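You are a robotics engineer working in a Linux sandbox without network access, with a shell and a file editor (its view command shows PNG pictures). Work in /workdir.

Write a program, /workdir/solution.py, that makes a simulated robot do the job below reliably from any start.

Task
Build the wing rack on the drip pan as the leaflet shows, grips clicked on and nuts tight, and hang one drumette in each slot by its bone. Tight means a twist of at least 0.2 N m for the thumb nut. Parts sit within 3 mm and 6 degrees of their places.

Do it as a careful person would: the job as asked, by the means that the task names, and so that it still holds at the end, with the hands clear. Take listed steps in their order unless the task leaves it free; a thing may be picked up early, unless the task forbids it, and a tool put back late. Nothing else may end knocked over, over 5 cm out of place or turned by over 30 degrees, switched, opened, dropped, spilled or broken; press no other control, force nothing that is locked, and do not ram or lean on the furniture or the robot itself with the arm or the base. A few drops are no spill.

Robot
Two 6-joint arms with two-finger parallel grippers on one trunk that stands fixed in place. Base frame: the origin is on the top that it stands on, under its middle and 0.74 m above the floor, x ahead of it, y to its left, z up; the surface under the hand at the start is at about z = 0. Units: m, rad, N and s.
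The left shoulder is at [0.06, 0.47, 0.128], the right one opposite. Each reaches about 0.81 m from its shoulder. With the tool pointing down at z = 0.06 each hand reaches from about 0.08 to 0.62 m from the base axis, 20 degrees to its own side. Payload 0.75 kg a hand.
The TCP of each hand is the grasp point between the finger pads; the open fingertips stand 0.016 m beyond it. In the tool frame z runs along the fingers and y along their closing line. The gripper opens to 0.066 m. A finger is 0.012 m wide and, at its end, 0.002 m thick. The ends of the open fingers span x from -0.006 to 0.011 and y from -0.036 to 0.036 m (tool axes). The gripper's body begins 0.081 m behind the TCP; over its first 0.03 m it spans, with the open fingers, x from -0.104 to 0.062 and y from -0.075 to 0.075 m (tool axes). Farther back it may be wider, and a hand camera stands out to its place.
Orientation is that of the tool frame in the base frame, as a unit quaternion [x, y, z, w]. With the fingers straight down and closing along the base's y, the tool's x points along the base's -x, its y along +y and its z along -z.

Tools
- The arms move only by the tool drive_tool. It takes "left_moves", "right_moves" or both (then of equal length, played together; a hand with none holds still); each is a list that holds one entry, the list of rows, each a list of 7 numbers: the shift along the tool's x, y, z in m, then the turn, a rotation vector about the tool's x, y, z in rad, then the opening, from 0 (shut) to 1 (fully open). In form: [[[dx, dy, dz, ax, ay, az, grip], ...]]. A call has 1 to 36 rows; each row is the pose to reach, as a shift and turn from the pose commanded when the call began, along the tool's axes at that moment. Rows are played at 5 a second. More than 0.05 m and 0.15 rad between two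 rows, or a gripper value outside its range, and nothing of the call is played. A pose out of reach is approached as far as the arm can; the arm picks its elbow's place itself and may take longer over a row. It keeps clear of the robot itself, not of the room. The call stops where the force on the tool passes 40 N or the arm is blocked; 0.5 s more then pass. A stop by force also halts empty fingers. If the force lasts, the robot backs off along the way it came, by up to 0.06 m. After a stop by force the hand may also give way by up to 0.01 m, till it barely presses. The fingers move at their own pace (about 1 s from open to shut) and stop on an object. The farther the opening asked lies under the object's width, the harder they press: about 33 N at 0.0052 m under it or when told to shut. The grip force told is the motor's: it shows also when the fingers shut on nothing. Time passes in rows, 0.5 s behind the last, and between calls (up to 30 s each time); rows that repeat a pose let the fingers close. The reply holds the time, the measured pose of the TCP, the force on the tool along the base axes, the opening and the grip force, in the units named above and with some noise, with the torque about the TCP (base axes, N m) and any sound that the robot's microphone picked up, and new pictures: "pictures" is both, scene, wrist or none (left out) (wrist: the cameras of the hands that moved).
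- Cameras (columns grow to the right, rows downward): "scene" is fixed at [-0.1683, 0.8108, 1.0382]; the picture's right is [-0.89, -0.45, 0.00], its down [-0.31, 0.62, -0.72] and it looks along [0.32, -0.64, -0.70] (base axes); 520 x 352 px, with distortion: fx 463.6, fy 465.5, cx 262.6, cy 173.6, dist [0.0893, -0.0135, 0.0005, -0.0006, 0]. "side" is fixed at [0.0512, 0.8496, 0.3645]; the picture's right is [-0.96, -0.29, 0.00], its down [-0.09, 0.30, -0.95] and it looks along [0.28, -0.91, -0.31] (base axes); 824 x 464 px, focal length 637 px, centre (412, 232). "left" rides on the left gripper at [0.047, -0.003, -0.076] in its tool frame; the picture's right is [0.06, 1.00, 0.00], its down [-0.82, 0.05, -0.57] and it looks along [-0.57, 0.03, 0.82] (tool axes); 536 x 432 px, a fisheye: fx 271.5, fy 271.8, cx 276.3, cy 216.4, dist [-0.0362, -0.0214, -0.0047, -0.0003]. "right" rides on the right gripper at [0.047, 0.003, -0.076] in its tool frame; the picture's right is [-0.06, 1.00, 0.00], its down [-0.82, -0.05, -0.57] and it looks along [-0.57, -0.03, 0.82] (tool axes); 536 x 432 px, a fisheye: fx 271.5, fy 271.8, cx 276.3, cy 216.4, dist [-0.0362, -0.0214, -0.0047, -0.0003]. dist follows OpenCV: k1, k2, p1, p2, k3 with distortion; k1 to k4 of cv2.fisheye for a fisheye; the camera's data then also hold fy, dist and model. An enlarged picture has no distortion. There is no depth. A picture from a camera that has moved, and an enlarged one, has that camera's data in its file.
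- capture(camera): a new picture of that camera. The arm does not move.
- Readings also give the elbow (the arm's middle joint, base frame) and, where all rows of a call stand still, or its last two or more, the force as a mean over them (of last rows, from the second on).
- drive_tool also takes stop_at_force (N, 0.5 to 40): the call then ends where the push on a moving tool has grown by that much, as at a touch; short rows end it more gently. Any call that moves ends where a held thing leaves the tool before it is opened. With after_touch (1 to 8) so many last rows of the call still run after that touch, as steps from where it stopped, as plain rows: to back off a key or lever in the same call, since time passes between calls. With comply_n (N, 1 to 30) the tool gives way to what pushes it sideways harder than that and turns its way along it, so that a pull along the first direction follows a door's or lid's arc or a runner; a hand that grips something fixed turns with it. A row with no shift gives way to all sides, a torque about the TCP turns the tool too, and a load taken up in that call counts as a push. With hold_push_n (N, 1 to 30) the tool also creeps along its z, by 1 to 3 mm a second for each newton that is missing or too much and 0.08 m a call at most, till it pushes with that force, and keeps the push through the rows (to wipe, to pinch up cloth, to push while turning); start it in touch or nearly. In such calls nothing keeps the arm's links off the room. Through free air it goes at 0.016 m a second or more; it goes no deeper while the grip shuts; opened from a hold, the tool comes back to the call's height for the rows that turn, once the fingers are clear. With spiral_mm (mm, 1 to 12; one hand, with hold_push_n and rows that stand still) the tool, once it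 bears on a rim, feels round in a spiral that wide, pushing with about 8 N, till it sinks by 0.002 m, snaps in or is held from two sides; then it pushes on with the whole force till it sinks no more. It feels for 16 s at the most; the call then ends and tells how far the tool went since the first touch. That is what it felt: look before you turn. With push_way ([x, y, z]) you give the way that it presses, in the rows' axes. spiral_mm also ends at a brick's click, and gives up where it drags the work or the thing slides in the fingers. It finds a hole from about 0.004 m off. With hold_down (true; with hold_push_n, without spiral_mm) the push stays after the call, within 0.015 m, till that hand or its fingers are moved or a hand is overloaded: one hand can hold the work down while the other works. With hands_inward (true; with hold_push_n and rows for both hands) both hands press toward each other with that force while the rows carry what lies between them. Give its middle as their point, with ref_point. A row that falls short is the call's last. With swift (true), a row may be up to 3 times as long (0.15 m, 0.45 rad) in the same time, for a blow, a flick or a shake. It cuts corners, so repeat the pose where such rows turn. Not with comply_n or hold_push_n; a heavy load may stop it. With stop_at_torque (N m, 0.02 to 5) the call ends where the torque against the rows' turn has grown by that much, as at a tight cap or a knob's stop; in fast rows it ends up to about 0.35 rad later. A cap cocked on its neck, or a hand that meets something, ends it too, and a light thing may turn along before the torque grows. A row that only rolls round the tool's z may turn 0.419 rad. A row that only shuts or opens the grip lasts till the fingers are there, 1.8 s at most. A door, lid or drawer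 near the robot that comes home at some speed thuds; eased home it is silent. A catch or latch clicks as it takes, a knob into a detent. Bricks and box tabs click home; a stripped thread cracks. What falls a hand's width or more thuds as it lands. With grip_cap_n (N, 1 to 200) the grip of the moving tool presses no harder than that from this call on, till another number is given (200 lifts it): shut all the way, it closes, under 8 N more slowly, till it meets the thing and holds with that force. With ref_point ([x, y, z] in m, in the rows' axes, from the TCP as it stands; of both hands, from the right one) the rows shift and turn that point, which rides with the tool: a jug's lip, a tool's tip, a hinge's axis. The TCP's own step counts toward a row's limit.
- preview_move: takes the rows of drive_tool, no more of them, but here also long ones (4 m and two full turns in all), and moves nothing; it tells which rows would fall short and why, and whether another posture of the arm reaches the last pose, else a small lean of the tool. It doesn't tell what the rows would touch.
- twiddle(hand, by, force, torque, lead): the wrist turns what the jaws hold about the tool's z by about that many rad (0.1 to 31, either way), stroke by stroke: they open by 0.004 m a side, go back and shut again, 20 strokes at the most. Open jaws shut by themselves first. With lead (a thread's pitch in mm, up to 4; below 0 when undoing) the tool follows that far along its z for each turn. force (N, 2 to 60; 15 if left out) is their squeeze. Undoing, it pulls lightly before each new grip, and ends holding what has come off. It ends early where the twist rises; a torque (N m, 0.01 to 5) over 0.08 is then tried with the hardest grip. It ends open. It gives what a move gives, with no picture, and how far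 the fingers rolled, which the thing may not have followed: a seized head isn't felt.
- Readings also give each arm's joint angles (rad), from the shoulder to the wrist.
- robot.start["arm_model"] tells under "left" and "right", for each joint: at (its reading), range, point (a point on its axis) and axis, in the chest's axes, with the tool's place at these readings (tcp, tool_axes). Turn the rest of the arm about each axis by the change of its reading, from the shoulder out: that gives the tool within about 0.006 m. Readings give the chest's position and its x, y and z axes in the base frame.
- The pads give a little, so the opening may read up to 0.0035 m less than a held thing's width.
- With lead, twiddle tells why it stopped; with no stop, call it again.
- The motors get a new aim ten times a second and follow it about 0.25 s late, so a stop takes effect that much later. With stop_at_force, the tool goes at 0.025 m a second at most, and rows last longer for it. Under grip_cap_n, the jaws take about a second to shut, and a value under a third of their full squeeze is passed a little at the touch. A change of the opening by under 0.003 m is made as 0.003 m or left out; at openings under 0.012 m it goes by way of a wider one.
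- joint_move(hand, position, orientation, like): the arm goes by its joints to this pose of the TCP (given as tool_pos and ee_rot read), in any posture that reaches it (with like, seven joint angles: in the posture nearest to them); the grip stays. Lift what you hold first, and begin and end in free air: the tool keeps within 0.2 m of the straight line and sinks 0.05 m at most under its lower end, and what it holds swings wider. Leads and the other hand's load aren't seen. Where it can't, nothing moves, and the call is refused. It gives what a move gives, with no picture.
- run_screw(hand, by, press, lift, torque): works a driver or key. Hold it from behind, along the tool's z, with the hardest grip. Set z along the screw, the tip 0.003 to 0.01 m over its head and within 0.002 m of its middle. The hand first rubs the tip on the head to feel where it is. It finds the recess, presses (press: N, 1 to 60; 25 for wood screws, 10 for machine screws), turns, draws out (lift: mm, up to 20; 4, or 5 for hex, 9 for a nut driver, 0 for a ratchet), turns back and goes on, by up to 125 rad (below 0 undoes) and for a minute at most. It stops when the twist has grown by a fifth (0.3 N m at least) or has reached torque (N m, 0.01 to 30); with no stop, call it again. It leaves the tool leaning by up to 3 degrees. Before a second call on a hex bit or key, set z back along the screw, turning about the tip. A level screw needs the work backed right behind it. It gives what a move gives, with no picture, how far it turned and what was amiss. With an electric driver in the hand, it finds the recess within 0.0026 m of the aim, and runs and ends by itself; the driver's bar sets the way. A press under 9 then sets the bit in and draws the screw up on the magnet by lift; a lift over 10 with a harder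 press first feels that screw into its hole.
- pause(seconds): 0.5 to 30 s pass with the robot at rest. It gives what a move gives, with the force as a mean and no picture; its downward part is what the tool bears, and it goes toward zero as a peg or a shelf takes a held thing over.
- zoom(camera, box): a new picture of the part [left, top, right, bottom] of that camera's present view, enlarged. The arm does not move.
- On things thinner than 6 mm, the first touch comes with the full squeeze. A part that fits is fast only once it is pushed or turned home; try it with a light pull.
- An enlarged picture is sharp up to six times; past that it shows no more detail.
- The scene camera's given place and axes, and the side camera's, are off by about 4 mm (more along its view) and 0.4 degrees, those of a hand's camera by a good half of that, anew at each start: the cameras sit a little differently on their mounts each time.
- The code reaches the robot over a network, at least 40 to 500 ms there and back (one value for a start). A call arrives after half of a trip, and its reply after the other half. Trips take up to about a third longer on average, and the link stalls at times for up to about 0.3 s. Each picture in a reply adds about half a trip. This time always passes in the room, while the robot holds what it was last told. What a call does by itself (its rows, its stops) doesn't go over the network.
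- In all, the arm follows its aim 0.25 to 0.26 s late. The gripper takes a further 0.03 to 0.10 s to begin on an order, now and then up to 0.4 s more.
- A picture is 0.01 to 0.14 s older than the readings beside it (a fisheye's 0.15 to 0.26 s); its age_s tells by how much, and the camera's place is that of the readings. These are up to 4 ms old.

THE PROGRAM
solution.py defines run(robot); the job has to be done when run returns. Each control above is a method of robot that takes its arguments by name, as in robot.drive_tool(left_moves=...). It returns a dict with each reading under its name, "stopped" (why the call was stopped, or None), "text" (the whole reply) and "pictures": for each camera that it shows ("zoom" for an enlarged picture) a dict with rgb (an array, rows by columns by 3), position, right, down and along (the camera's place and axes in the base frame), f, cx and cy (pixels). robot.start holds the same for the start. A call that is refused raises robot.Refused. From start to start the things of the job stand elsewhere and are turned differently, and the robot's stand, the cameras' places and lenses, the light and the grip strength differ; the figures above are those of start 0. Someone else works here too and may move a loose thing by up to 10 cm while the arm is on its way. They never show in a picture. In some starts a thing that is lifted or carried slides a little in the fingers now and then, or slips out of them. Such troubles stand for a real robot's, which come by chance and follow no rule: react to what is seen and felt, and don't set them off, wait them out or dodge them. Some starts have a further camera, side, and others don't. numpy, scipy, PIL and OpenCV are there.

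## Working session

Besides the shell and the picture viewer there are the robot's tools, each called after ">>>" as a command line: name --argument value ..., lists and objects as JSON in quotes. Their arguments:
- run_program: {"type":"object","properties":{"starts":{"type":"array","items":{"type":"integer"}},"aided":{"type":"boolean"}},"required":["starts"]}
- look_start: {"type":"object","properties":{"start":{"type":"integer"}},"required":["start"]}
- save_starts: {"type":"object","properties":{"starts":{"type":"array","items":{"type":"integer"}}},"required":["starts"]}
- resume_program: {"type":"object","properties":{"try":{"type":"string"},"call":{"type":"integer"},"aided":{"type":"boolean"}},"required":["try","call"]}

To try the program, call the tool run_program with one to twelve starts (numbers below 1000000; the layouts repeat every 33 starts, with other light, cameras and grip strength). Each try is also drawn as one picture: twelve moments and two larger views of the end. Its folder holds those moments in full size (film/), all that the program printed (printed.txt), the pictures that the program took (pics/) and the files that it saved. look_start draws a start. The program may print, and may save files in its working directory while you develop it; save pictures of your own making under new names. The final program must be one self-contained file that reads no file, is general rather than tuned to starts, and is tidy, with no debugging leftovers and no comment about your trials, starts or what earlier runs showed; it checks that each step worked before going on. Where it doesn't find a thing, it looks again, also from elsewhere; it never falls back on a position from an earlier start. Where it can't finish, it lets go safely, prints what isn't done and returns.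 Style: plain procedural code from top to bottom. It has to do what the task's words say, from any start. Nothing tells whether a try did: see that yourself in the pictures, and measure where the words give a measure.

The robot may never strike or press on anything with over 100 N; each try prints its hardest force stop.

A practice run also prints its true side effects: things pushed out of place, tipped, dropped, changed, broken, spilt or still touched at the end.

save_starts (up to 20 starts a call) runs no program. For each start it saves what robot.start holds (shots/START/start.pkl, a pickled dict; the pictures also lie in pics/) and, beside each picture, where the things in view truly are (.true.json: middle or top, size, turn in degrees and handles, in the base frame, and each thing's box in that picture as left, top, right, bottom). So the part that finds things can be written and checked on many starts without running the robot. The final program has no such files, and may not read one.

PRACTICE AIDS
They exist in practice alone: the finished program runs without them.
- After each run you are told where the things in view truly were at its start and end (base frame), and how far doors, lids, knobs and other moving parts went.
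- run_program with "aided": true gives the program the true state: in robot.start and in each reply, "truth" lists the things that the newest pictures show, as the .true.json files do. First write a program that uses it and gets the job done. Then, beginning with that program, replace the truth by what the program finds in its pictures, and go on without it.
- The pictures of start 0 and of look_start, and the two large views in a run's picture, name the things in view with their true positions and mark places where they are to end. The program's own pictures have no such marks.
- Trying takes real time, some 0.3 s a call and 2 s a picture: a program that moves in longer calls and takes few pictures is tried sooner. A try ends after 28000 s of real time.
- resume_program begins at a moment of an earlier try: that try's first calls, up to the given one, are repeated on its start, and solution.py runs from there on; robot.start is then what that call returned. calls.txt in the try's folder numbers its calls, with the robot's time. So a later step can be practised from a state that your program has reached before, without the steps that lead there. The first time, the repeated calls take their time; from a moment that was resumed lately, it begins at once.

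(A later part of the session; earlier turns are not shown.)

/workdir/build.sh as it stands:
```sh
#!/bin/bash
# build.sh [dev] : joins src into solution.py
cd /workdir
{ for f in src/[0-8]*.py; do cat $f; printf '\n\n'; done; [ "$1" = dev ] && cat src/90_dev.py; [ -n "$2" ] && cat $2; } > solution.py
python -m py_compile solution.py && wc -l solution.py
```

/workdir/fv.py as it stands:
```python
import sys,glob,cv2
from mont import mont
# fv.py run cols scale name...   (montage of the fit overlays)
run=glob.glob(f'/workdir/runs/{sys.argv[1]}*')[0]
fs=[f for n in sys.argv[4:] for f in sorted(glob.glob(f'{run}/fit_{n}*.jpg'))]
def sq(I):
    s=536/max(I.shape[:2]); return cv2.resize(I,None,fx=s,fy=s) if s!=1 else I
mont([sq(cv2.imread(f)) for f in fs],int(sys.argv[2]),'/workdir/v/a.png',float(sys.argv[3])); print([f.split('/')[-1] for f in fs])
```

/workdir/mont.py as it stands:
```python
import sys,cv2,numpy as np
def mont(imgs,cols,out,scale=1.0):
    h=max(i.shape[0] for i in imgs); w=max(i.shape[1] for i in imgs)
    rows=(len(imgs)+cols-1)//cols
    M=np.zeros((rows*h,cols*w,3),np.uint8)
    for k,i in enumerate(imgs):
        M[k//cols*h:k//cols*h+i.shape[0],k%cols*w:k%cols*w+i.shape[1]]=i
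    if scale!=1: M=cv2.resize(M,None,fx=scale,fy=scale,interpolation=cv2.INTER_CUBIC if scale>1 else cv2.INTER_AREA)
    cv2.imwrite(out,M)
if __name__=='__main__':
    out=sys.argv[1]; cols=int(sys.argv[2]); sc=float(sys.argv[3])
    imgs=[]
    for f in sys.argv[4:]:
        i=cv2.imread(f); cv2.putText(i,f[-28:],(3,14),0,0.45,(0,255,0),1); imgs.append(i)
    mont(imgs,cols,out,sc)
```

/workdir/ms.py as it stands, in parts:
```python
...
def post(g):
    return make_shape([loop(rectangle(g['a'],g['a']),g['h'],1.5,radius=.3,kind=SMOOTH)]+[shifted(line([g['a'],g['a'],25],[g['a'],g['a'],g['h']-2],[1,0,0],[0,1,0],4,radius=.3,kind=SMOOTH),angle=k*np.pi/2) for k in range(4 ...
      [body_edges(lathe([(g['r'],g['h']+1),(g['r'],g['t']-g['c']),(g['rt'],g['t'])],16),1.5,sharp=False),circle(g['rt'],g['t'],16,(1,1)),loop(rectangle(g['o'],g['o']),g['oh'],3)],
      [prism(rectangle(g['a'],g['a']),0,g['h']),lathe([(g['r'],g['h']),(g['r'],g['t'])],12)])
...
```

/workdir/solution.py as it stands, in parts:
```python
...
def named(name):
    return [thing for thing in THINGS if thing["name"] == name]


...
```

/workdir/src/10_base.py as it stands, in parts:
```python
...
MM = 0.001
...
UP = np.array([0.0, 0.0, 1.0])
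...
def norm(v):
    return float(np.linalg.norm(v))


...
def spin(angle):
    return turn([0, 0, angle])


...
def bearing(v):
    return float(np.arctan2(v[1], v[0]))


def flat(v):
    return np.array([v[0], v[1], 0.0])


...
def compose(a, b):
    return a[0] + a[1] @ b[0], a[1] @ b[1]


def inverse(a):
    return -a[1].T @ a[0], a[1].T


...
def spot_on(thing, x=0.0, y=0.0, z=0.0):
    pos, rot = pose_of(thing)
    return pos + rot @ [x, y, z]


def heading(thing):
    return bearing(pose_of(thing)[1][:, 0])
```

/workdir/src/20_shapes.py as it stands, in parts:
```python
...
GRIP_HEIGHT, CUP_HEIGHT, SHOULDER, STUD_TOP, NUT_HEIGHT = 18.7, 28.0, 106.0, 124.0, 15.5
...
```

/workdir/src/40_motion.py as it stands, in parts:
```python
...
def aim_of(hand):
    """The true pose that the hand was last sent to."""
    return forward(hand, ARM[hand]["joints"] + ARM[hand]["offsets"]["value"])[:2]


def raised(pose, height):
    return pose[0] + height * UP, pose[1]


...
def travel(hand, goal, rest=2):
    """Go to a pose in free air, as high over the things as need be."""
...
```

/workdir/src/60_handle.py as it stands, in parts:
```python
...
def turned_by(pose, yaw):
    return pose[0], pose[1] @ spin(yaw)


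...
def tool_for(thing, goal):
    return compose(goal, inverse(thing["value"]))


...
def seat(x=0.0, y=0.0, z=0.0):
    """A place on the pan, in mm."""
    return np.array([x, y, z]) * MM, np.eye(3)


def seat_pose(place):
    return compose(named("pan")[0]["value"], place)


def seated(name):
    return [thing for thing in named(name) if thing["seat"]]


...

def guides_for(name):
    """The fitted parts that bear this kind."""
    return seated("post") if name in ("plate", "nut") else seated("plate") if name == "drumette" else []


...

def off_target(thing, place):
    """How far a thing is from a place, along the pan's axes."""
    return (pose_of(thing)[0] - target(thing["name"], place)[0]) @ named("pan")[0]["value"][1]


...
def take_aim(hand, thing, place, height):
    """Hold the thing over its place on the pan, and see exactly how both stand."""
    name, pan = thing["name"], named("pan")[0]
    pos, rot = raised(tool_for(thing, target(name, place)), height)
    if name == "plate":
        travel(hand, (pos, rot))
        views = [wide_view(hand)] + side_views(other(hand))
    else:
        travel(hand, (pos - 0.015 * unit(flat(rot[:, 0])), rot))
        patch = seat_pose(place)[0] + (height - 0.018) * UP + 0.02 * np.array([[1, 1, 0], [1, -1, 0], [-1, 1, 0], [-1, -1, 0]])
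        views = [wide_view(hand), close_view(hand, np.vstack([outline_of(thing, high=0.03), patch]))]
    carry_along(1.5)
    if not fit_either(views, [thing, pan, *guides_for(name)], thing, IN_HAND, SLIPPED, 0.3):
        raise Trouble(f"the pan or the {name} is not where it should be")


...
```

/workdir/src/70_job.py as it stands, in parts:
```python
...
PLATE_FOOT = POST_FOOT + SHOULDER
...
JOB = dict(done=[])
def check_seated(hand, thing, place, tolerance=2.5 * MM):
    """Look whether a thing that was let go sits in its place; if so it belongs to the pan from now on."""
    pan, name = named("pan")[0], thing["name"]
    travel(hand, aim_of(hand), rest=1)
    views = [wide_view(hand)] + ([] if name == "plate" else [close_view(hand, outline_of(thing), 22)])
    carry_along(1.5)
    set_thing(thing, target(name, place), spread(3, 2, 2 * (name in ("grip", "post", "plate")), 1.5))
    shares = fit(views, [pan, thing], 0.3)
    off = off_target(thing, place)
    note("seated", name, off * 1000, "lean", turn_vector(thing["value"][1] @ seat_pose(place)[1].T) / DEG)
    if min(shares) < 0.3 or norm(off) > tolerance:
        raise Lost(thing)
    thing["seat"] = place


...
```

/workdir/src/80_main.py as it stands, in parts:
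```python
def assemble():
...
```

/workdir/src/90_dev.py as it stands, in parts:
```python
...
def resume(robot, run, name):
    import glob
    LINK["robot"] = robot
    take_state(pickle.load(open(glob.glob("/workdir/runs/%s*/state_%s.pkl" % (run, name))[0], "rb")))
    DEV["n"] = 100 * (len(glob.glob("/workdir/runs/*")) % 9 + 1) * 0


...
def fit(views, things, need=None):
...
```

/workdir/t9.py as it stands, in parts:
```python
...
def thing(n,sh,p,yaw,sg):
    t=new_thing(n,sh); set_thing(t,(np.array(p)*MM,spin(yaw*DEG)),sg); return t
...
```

>>> resume_program --try "017_start0" --call 323

```text
start 0: the program ran to its end; ended at 663 s after 77 calls; force stops 0; side effects: none; picture: runs/021_start0/film.png
truly, at the start (base frame, m): drip pan middle [0.373, -0.04, 0.019], turned -90.0 degrees; steam cup middle [0.094, -0.151, 0.014], turned -116.0 degrees; rack post middle [0.416, -0.235, 0.07], turned -93.0 degrees; rack post middle [0.504, -0.24, 0.07], turned -93.0 degrees; slotted rack plate middle [0.321, 0.145, 0.03], turned -90.0 degrees; glazed drumette middle [0.192, 0.358, 0.047], turned 104.0 degrees; glazed drumette middle [0.207, 0.298, 0.047], turned 171.0 degrees; glazed drumette middle [0.256, 0.374, 0.047], turned -122.0 degrees; glazed drumette middle [0.272, 0.314, 0.047], turned -55.0 degrees; glazed drumette middle [0.321, 0.391, 0.047], turned 12.0 degrees; glazed drumette middle [0.336, 0.331, 0.047], turned 79.0 degrees; glazed drumette middle [0.285, -0.425, 0.047], turned 144.0 degrees; glazed drumette middle [0.309, -0.482, 0.047], turned -149.0 degrees; glazed drumette middle [0.346, -0.4, 0.047], turned -82.0 degrees; glazed drumette middle [0.371, -0.456, 0.047], turned -15.0 degrees; glazed drumette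 middle [0.407, -0.373, 0.047], turned 52.0 degrees
truly, at the end (base frame, m): drip pan middle [0.26, -0.047, 0.019], turned -89.0 degrees; steam cup middle [0.261, -0.047, 0.018], turned -146.0 degrees; rack post middle [0.396, -0.044, 0.066], turned 1.0 degrees; rack post middle [0.124, -0.049, 0.066], turned 1.0 degrees; slotted rack plate middle [0.261, -0.046, 0.121], turned -89.0 degrees; glazed drumette middle [0.192, 0.358, 0.047], turned 104.0 degrees; glazed drumette middle [0.207, 0.298, 0.047], turned 171.0 degrees; glazed drumette middle [0.256, 0.374, 0.047], turned -122.0 degrees; glazed drumette middle [0.272, 0.314, 0.047], turned -55.0 degrees; glazed drumette middle [0.321, 0.391, 0.047], turned 12.0 degrees; glazed drumette middle [0.336, 0.331, 0.047], turned 79.0 degrees; glazed drumette middle [0.285, -0.425, 0.047], turned 144.0 degrees; glazed drumette middle [0.309, -0.482, 0.047], turned -149.0 degrees; glazed drumette middle [0.346, -0.4, 0.047], turned -82.0 degrees; glazed drumette middle [0.371, -0.456, 0.047], turned -15.0 degrees; glazed drumette middle [0.407, -0.373, 0.047], turned 52.0 degrees
ay([[-0.1, -0. ,  0. ],
       [-0.1, -0. ,  0. ],
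       [-0.1, -0. ,  0. ],
       ...,
       [ 0.1,  0. ,  0. ],
       [ 0.1,  0. ,  0. ],
       [ 0.1,  0. ,  0. ]], shape=(351, 3)), 'size': np.float64(0.15687893421361582)}, 'value': None, 'hand': None, 'seat': None, 'index': array([66, 67, 68, 69, 70, 71])}

During handling of the above exception, another exception occurred:

Traceback (most recent call last):
  File "solution.py", line 1854, in run
    _run(robot)
    ~~~~^^^^^^^
  File "solution.py", line 1863, in _run
    assemble()
    ~~~~~~~~^^
  File "solution.py", line 1749, in assemble
    step(*details)
    ~~~~^^^^^^^^^^
  File "solution.py", line 1730, in install
    find_again(lost.args[0])
    ~~~~~~~~~~^^^^^^^^^^^^^^
  File "solution.py", line 1271, in find_again
    raise Trouble(f"a {thing['name']} is not to be seen")
<run_path>.Trouble: a plate is not to be seen
```

```bash
cd /workdir && cut -c1-280 runs/021_start0/log.txt | head -24; python fv.py 021 2 1 009
```

```text
 323  524.4 STEP plate
 323  524.4 plan plate left cost 1.47 {'pitch': 20, 'offset': 0, 'opening': 0.024} to [  0.   0. 110.] from [315.3 143.4  21. ]
 326  532.2 either plate [63.9 63.9]
 326  532.2 fit 001_1 plate 0.64 d[ 0.1  0.1 -1.1] r[-0.   0.   0.1] 
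 329  536.9 take plate miss [-0.1 -0.1 -0.7] width 5.60 force 32.80 moved [ 0.2 -0.8  0.6]
 330  538.5 state holding
 340  550.5 either plate [26.3 51.8]
 340  550.5 fit 008_2 plate 0.52 d[2.  0.4 6.7] r[ 0.   0.2 -0.1] pan 0.70 d[ 1.2 -0.7 -0.1] r[0. 0. 0.] post 0.58 d[ 1.4 -0.7 -0.3] r[-0.4  0.1 -0.2] post 0.68 d[ 1.3 -0.7 -0. ] r[-0.1 -0.   1.2] 
 349  563.3    first [ 0.6 -0.5 17.7]
 350  564.5 enter plate miss [ 0.1 -0.4 -1. ] off [-4.   0.3 11.4] depth 18.00 turn [ 0.1  1.  -0.2]
 352  566.8 home plate off [-3.8 -1.1  1.4] [1.8, -5.3, 3.9]
 357  572.4 fit 009_3 pan 0.29 d[0. 0. 0.] r[0. 0. 0.] plate 0.57 d[0. 0. 0.] r[0. 0. 0.] REJECTED
 357  572.4 seated plate [0. 0. 0.] lean [0. 0. 0.]
 357  572.4 LOST plate
 382  635.2   * drive_tool None left hand out of reach, approached as far as the arm can: row 9 (row 9: joint 5 at its end (1 is at the shoulder); short by 0.007 m and 0.0 rad)
 400  662.8 Traceback (most recent call last):
  File "solution.py", line 1726, in install
    return check_seated(hand, thing, goal)
  File "solution.py", line 1572, in check_seated
    raise Lost(thing)
<run_path>.Lost: {'name': 'plate', 'shape': {'edges': array([[ 0.1,  0. ,  0. , ...,  0. ,  0. ,  0. ],
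       [ 0.1,  0. ,  0. , ...,  0. ,  0. ,  0. ],
       [ 0.1,  0. ,  0. , ...,  0. ,  0. ,  0. ],
       ...,
['fit_009_3_009.jpg']
```

View /workdir/v/a.png

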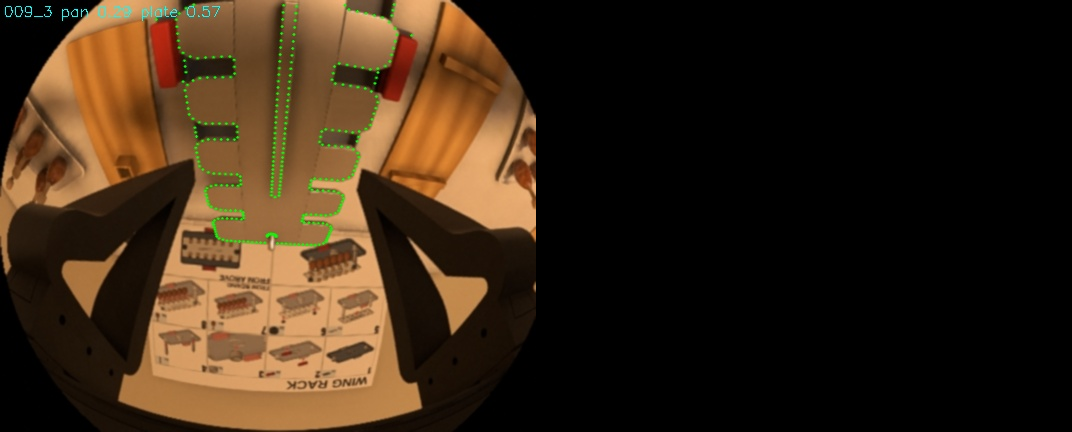

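```bash
cd /workdir && python - <<'E'
p='src/60_handle.py'; s=open(p).read()
a=s.index("def guides_for("); b=s.index("def off_target(")
s=s[:a]+'''def bearers(name, place):
    """The parts that this kind rests on, or that show best where those are."""
    if name == "nut":
        return [min(seated("post"), key=lambda post: norm(post["seat"][0] - place[0]))] + seated("plate")
    return seated("plate") if name == "drumette" else (seated("post") if name == "plate" else []) + named("pan")


def target(name, place):
    """The pose of a place, as the parts that bear it truly stand."""
    (pos, rot), bearer = seat_pose(place), bearers(name, place)[0]
    if name == "drumette":
        return compose(bearer["value"], compose(inverse(bearer["seat"]), place))
    if name == "nut":
        return flat(spot_on(bearer, z=STUD_TOP * MM)) + pos * UP, rot
    if name == "plate":
        near, far = sorted((spot_on(post, z=STUD_TOP * MM) for post in seated("post")), key=lambda tip: tip[0])
        return flat(near + far) / 2 + pos * UP, spin(bearing(far - near) - heading(named("pan")[0])) @ rot
    return pos, rot


'''+s[b:]
s=s.replace("[thing, pan, *guides_for(name)]","[thing, *bearers(name, place)]").replace('''    name, pan = thing["name"], named("pan")[0]
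    pos, rot = raised(tool_for(thing, target''','''    name = thing["name"]
    pos, rot = raised(tool_for(thing, target''')
open(p,'w').write(s)
p='src/70_job.py'; s=open(p).read()
s=s.replace('''    pan, name = named("pan")[0], thing["name"]
    travel(hand, aim_of(hand), rest=1)''','''    name = thing["name"]
    travel(hand, aim_of(hand), rest=1)''').replace("shares = fit(views, [pan, thing], 0.3)",'''shares = fit(views, [thing] + ([] if name == "plate" else bearers(name, place)[-1:]), 0.3)''')
open(p,'w').write(s)
E
cat > x.py <<'E'
def _run(robot):
    resume(robot, "021", "fit009_3")
    plate = named("plate")[0]
    plate["seat"] = turned_by(seat(0, 0, PLATE_FOOT), np.pi * (abs(heading(plate)) > 1.5)); JOB["done"].append("plate")
    assemble()
E
./build.sh dev x.py
```

```text
1866 solution.py
```

>>> resume_program --try "021_start0" --call 357

```text
start 0: the program ran to its end; ended at 872 s after 27 calls; force stops 0; side effects: rack comb is still touched; rack nut0 is still touched; picture: runs/022_start0/film.png
truly, at the start (base frame, m): drip pan middle [0.373, -0.04, 0.019], turned -90.0 degrees; steam cup middle [0.094, -0.151, 0.014], turned -116.0 degrees; rack post middle [0.416, -0.235, 0.07], turned -93.0 degrees; rack post middle [0.504, -0.24, 0.07], turned -93.0 degrees; slotted rack plate middle [0.321, 0.145, 0.03], turned -90.0 degrees; glazed drumette middle [0.192, 0.358, 0.047], turned 104.0 degrees; glazed drumette middle [0.207, 0.298, 0.047], turned 171.0 degrees; glazed drumette middle [0.256, 0.374, 0.047], turned -122.0 degrees; glazed drumette middle [0.272, 0.314, 0.047], turned -55.0 degrees; glazed drumette middle [0.321, 0.391, 0.047], turned 12.0 degrees; glazed drumette middle [0.336, 0.331, 0.047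], turned 79.0 degrees; glazed drumette middle [0.285, -0.425, 0.047], turned 144.0 degrees; glazed drumette middle [0.309, -0.482, 0.047], turned -149.0 degrees; glazed drumette middle [0.346, -0.4, 0.047], turned -82.0 degrees; glazed drumette middle [0.371, -0.456, 0.047], turned -15.0 degrees; glazed drumette middle [0.407, -0.373, 0.047], turned 52.0 degrees
truly, at the end (base frame, m): drip pan middle [0.25, -0.042, 0.019], turned -90.0 degrees; steam cup middle [0.251, -0.042, 0.018], turned -147.0 degrees; rack post middle [0.387, -0.043, 0.066], turned 0.0 degrees; rack post middle [0.114, -0.041, 0.066], turned -2.0 degrees; slotted rack plate middle [0.251, -0.041, 0.121], turned -90.0 degrees; glazed drumette middle [0.192, 0.358, 0.047], turned 104.0 degrees; glazed drumette middle [0.207, 0.298, 0.047], turned 171.0 degrees; glazed drumette middle [0.256, 0.374, 0.047], turned -122.0 degrees; glazed drumette middle [0.272, 0.314, 0.047], turned -55.0 degrees; glazed drumette middle [0.321, 0.391, 0.047], turned 12.0 degrees; glazed drumette middle [0.336, 0.331, 0.047], turned 79.0 degrees; glazed drumette middle [0.285, -0.425, 0.047], turned 144.0 degrees; glazed drumette middle [0.309, -0.482, 0.047], turned -149.0 degrees; glazed drumette middle [0.346, -0.4, 0.047], turned -82.0 degrees; glazed drumette middle [0.371, -0.456, 0.047], turned -15.0 degrees; glazed drumette middle [0.407, -0.373, 0.047], turned 52.0 degrees
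Traceback (most recent call last):
  File "solution.py", line 1856, in run
    _run(robot)
    ~~~~^^^^^^^
  File "solution.py", line 1866, in _run
    assemble()
    ~~~~~~~~^^
  File "solution.py", line 1751, in assemble
    step(*details)
    ~~~~^^^^^^^^^^
  File "solution.py", line 1727, in install
    fit_in(hand, thing, goal)
    ~~~~~~^^^^^^^^^^^^^^^^^^^
  File "solution.py", line 1618, in screw_on
    raise Trouble("not yet")
<run_path>.Trouble: not yet
```

```bash
cd /workdir && ls && cut -c1-400 runs/022_start0/log.txt | tail -80; ls runs/022_start0 runs/022_start0/film
```

```text
__pycache__
ba.py
ba1.pkl
build.sh
cal.pkl
cal_007_start0.pkl
cal_007_start4.pkl
cal_b0.pkl
cal_b4.pkl
cam.py
dv.py
e4.py
edge.py
explore2.py
explore3.py
explore_head.py
fakebot.py
fv.py
kin.py
ld.py
mont.py
ms.py
pics
runs
shots
solution.py
src
st.py
start0
t1.py
t10.py
t11.py
t12.py
t13.py
t14.py
t15.py
t16.py
t17.py
t18.py
t19.py
t2.py
t20.py
t21.py
t22.py
t23.py
t24.py
t25.py
t26.py
t27.py
t28.py
t29.py
t3.py
t30.py
t31.py
t32.py
t33.py
t4.py
t40.py
t41.py
t42.py
t43.py
t44.py
t45.py
t46.py
t5.py
t6.py
t7.py
t8.py
t9.py
v
x.py
 357  572.4 STEP nut 1
 357  572.4 plan nut right cost 0.55 {'pitch': 0, 'offset': 0, 'opening': 0.042} to [-136.    0.  114.] from [ 465.3 -186.2    8.8]
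 360  580.2 either nut [50.5 50.6]
 360  580.2 fit 001_1 nut 0.50 d[-1.9  0.2  1.8] r[ 0.  -0.2  0. ] 
 365  587.0 take nut miss [-0.4 -0.4  0.9] width 25.20 force 33.30 moved [ 0.6  0.5 -0.8]
 366  588.5 state holding
 369  595.2 either nut [59.1 59.1]
 369  595.2 fit 003_2 nut 0.59 d[0.8 0.8 0.5] r[ 0.  -0.5  0. ] post 0.57 d[ 0.1  0.8 -0.6] r[ 0.1 -0.2  0. ] plate 0.52 d[0.7 1.1 0.4] r[-0.2 -0.3 -0. ] 
 373  601.2 enter nut miss [ 0.2 -0.4  0.9] off [ 0.1 -0.   7. ] [ 1.7  0.8 19.6]
 373  601.2 state nut_set
 375  680.8   * twiddle None fingers rolled: 16.93 | strokes: 6
 375  680.8 twiddle off [0.6 0.  2.6] {'stopped': None, 'time': 680.8, 'right_tool_pos': [0.1194, -0.0427, 0.1353], 'right_ee_rot': [0.56, 0.829, -0.002, -0.012], 'right_ft_force': [0.8, 1.2, 1.1], 'right_mean force': [0.78, 2.41, 1.03], 'right_wrist_torque': [-0.02, -0.03, 0.09], 'right_grip_width': 0.0651, 'right_gripper_force': 0.0, 'right_joint angles': [1.421, 0.271, 0.0, 1.524, 0.026, 1.34, 
 377  744.9   * twiddle None fingers rolled: 15.708 | strokes: 6
 377  744.9 twiddle off [-0.2  2.9 -1.2] {'stopped': None, 'time': 744.9, 'right_tool_pos': [0.1188, -0.0398, 0.1314], 'right_ee_rot': [0.536, 0.844, -0.005, -0.013], 'right_ft_force': [-0.5, -1.2, -0.5], 'right_mean force': [0.01, -1.37, -0.7], 'right_wrist_torque': [-0.06, -0.01, 0.03], 'right_grip_width': 0.04, 'right_gripper_force': 0.1, 'right_joint angles': [1.421, 0.286, 0.0, 1.515, 0.03, 1
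 379  829.0   * twiddle the twist at the wrist rose to the torque asked for fingers rolled: 6.912 | strokes: 5 | stopped: the twist at the wrist rose to the torque asked for
 379  829.0 twiddle off [ 2.2 -0.5 -3.8] {'stopped': 'the twist at the wrist rose to the torque asked for', 'time': 829.0, 'right_tool_pos': [0.1229, -0.0413, 0.1287], 'right_ee_rot': [-0.159, 0.987, 0.0, -0.007], 'right_ft_force': [0.9, -0.8, 1.2], 'right_mean force': [-0.06, -1.33, 0.88], 'right_wrist_torque': [0.0, 0.0, 0.02], 'right_grip_width': 0.0659, 'right_gripper_force': 0.0, 'right_joint
 381  853.2   * twiddle the twist at the wrist rose to the torque asked for fingers rolled: 0.96 | strokes: 2 | stopped: the twist at the wrist rose to the torque asked for
 381  853.2 twiddle off [ 1.7  1.6 -3.6] {'stopped': 'the twist at the wrist rose to the torque asked for', 'time': 853.2, 'right_tool_pos': [0.122, -0.04, 0.1291], 'right_ee_rot': [-0.045, 0.999, 0.008, -0.001], 'right_ft_force': [0.7, -1.3, -0.8], 'right_mean force': [-0.19, -1.34, -0.56], 'right_wrist_torque': [0.01, -0.04, -0.04], 'right_grip_width': 0.0596, 'right_gripper_force': 0.1, 'right_
 383  871.8   * twiddle the grip shut on nothing fingers rolled: 0.314 | strokes: 1 | stopped: the grip shut on nothing
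 383  871.8 twiddle off [12.4  2.8 -4.5] {'stopped': 'the grip shut on nothing', 'time': 871.8, 'right_tool_pos': [0.1321, -0.0396, 0.1283], 'right_ee_rot': [0.178, 0.984, 0.015, 0.001], 'right_ft_force': [0.2, -0.3, 2.1], 'right_mean force': [0.3, 0.29, 1.76], 'right_wrist_torque': [-0.04, 0.0, 0.0], 'right_grip_width': 0.0, 'right_gripper_force': 25.8, 'right_joint angles': [1.405, 0.278, 0.0, 1
 384  871.8 Traceback (most recent call last):
  File "solution.py", line 1856, in run
    _run(robot)
    ~~~~^^^^^^^
  File "solution.py", line 1866, in _run
    assemble()
    ~~~~~~~~^^
  File "solution.py", line 1751, in assemble
    step(*details)
    ~~~~^^^^^^^^^^
  File "solution.py", line 1727, in install
    fit_in(hand, thing, goal)
    ~~~~~~^^^^^^^^^^^^^^^^^^^
  File "solution.py", line 1618, in screw_on
    raise Trouble("not yet")
<run_path>.Trouble: not yet

 384  871.8 end real 423.90 cpu 2.08
 384  871.8 state end
runs/022_start0:
args_fit001_1.pkl
args_fit003_2.pkl
calls.txt
film
film.png
fit_001_1_001.jpg
fit_003_2_002.jpg
fit_003_2_003.jpg
log.txt
pics
printed.txt
replies.pkl
solution.py
state_end.pkl
state_fit001_1.pkl
state_fit003_2.pkl
state_holding.pkl
state_nut_set.pkl
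view_001.pkl
view_002.pkl
view_003.pkl
view_004.pkl
view_005.pkl
view_006.pkl
view_007.pkl
view_008.pkl
view_009.pkl

runs/022_start0/film:
00_525s.png
01_554s.png
02_554s.png
03_585s.png
04_585s.png
05_681s.png
06_681s.png
07_745s.png
08_745s.png
09_829s.png
10_829s.png
11_872s.png
```

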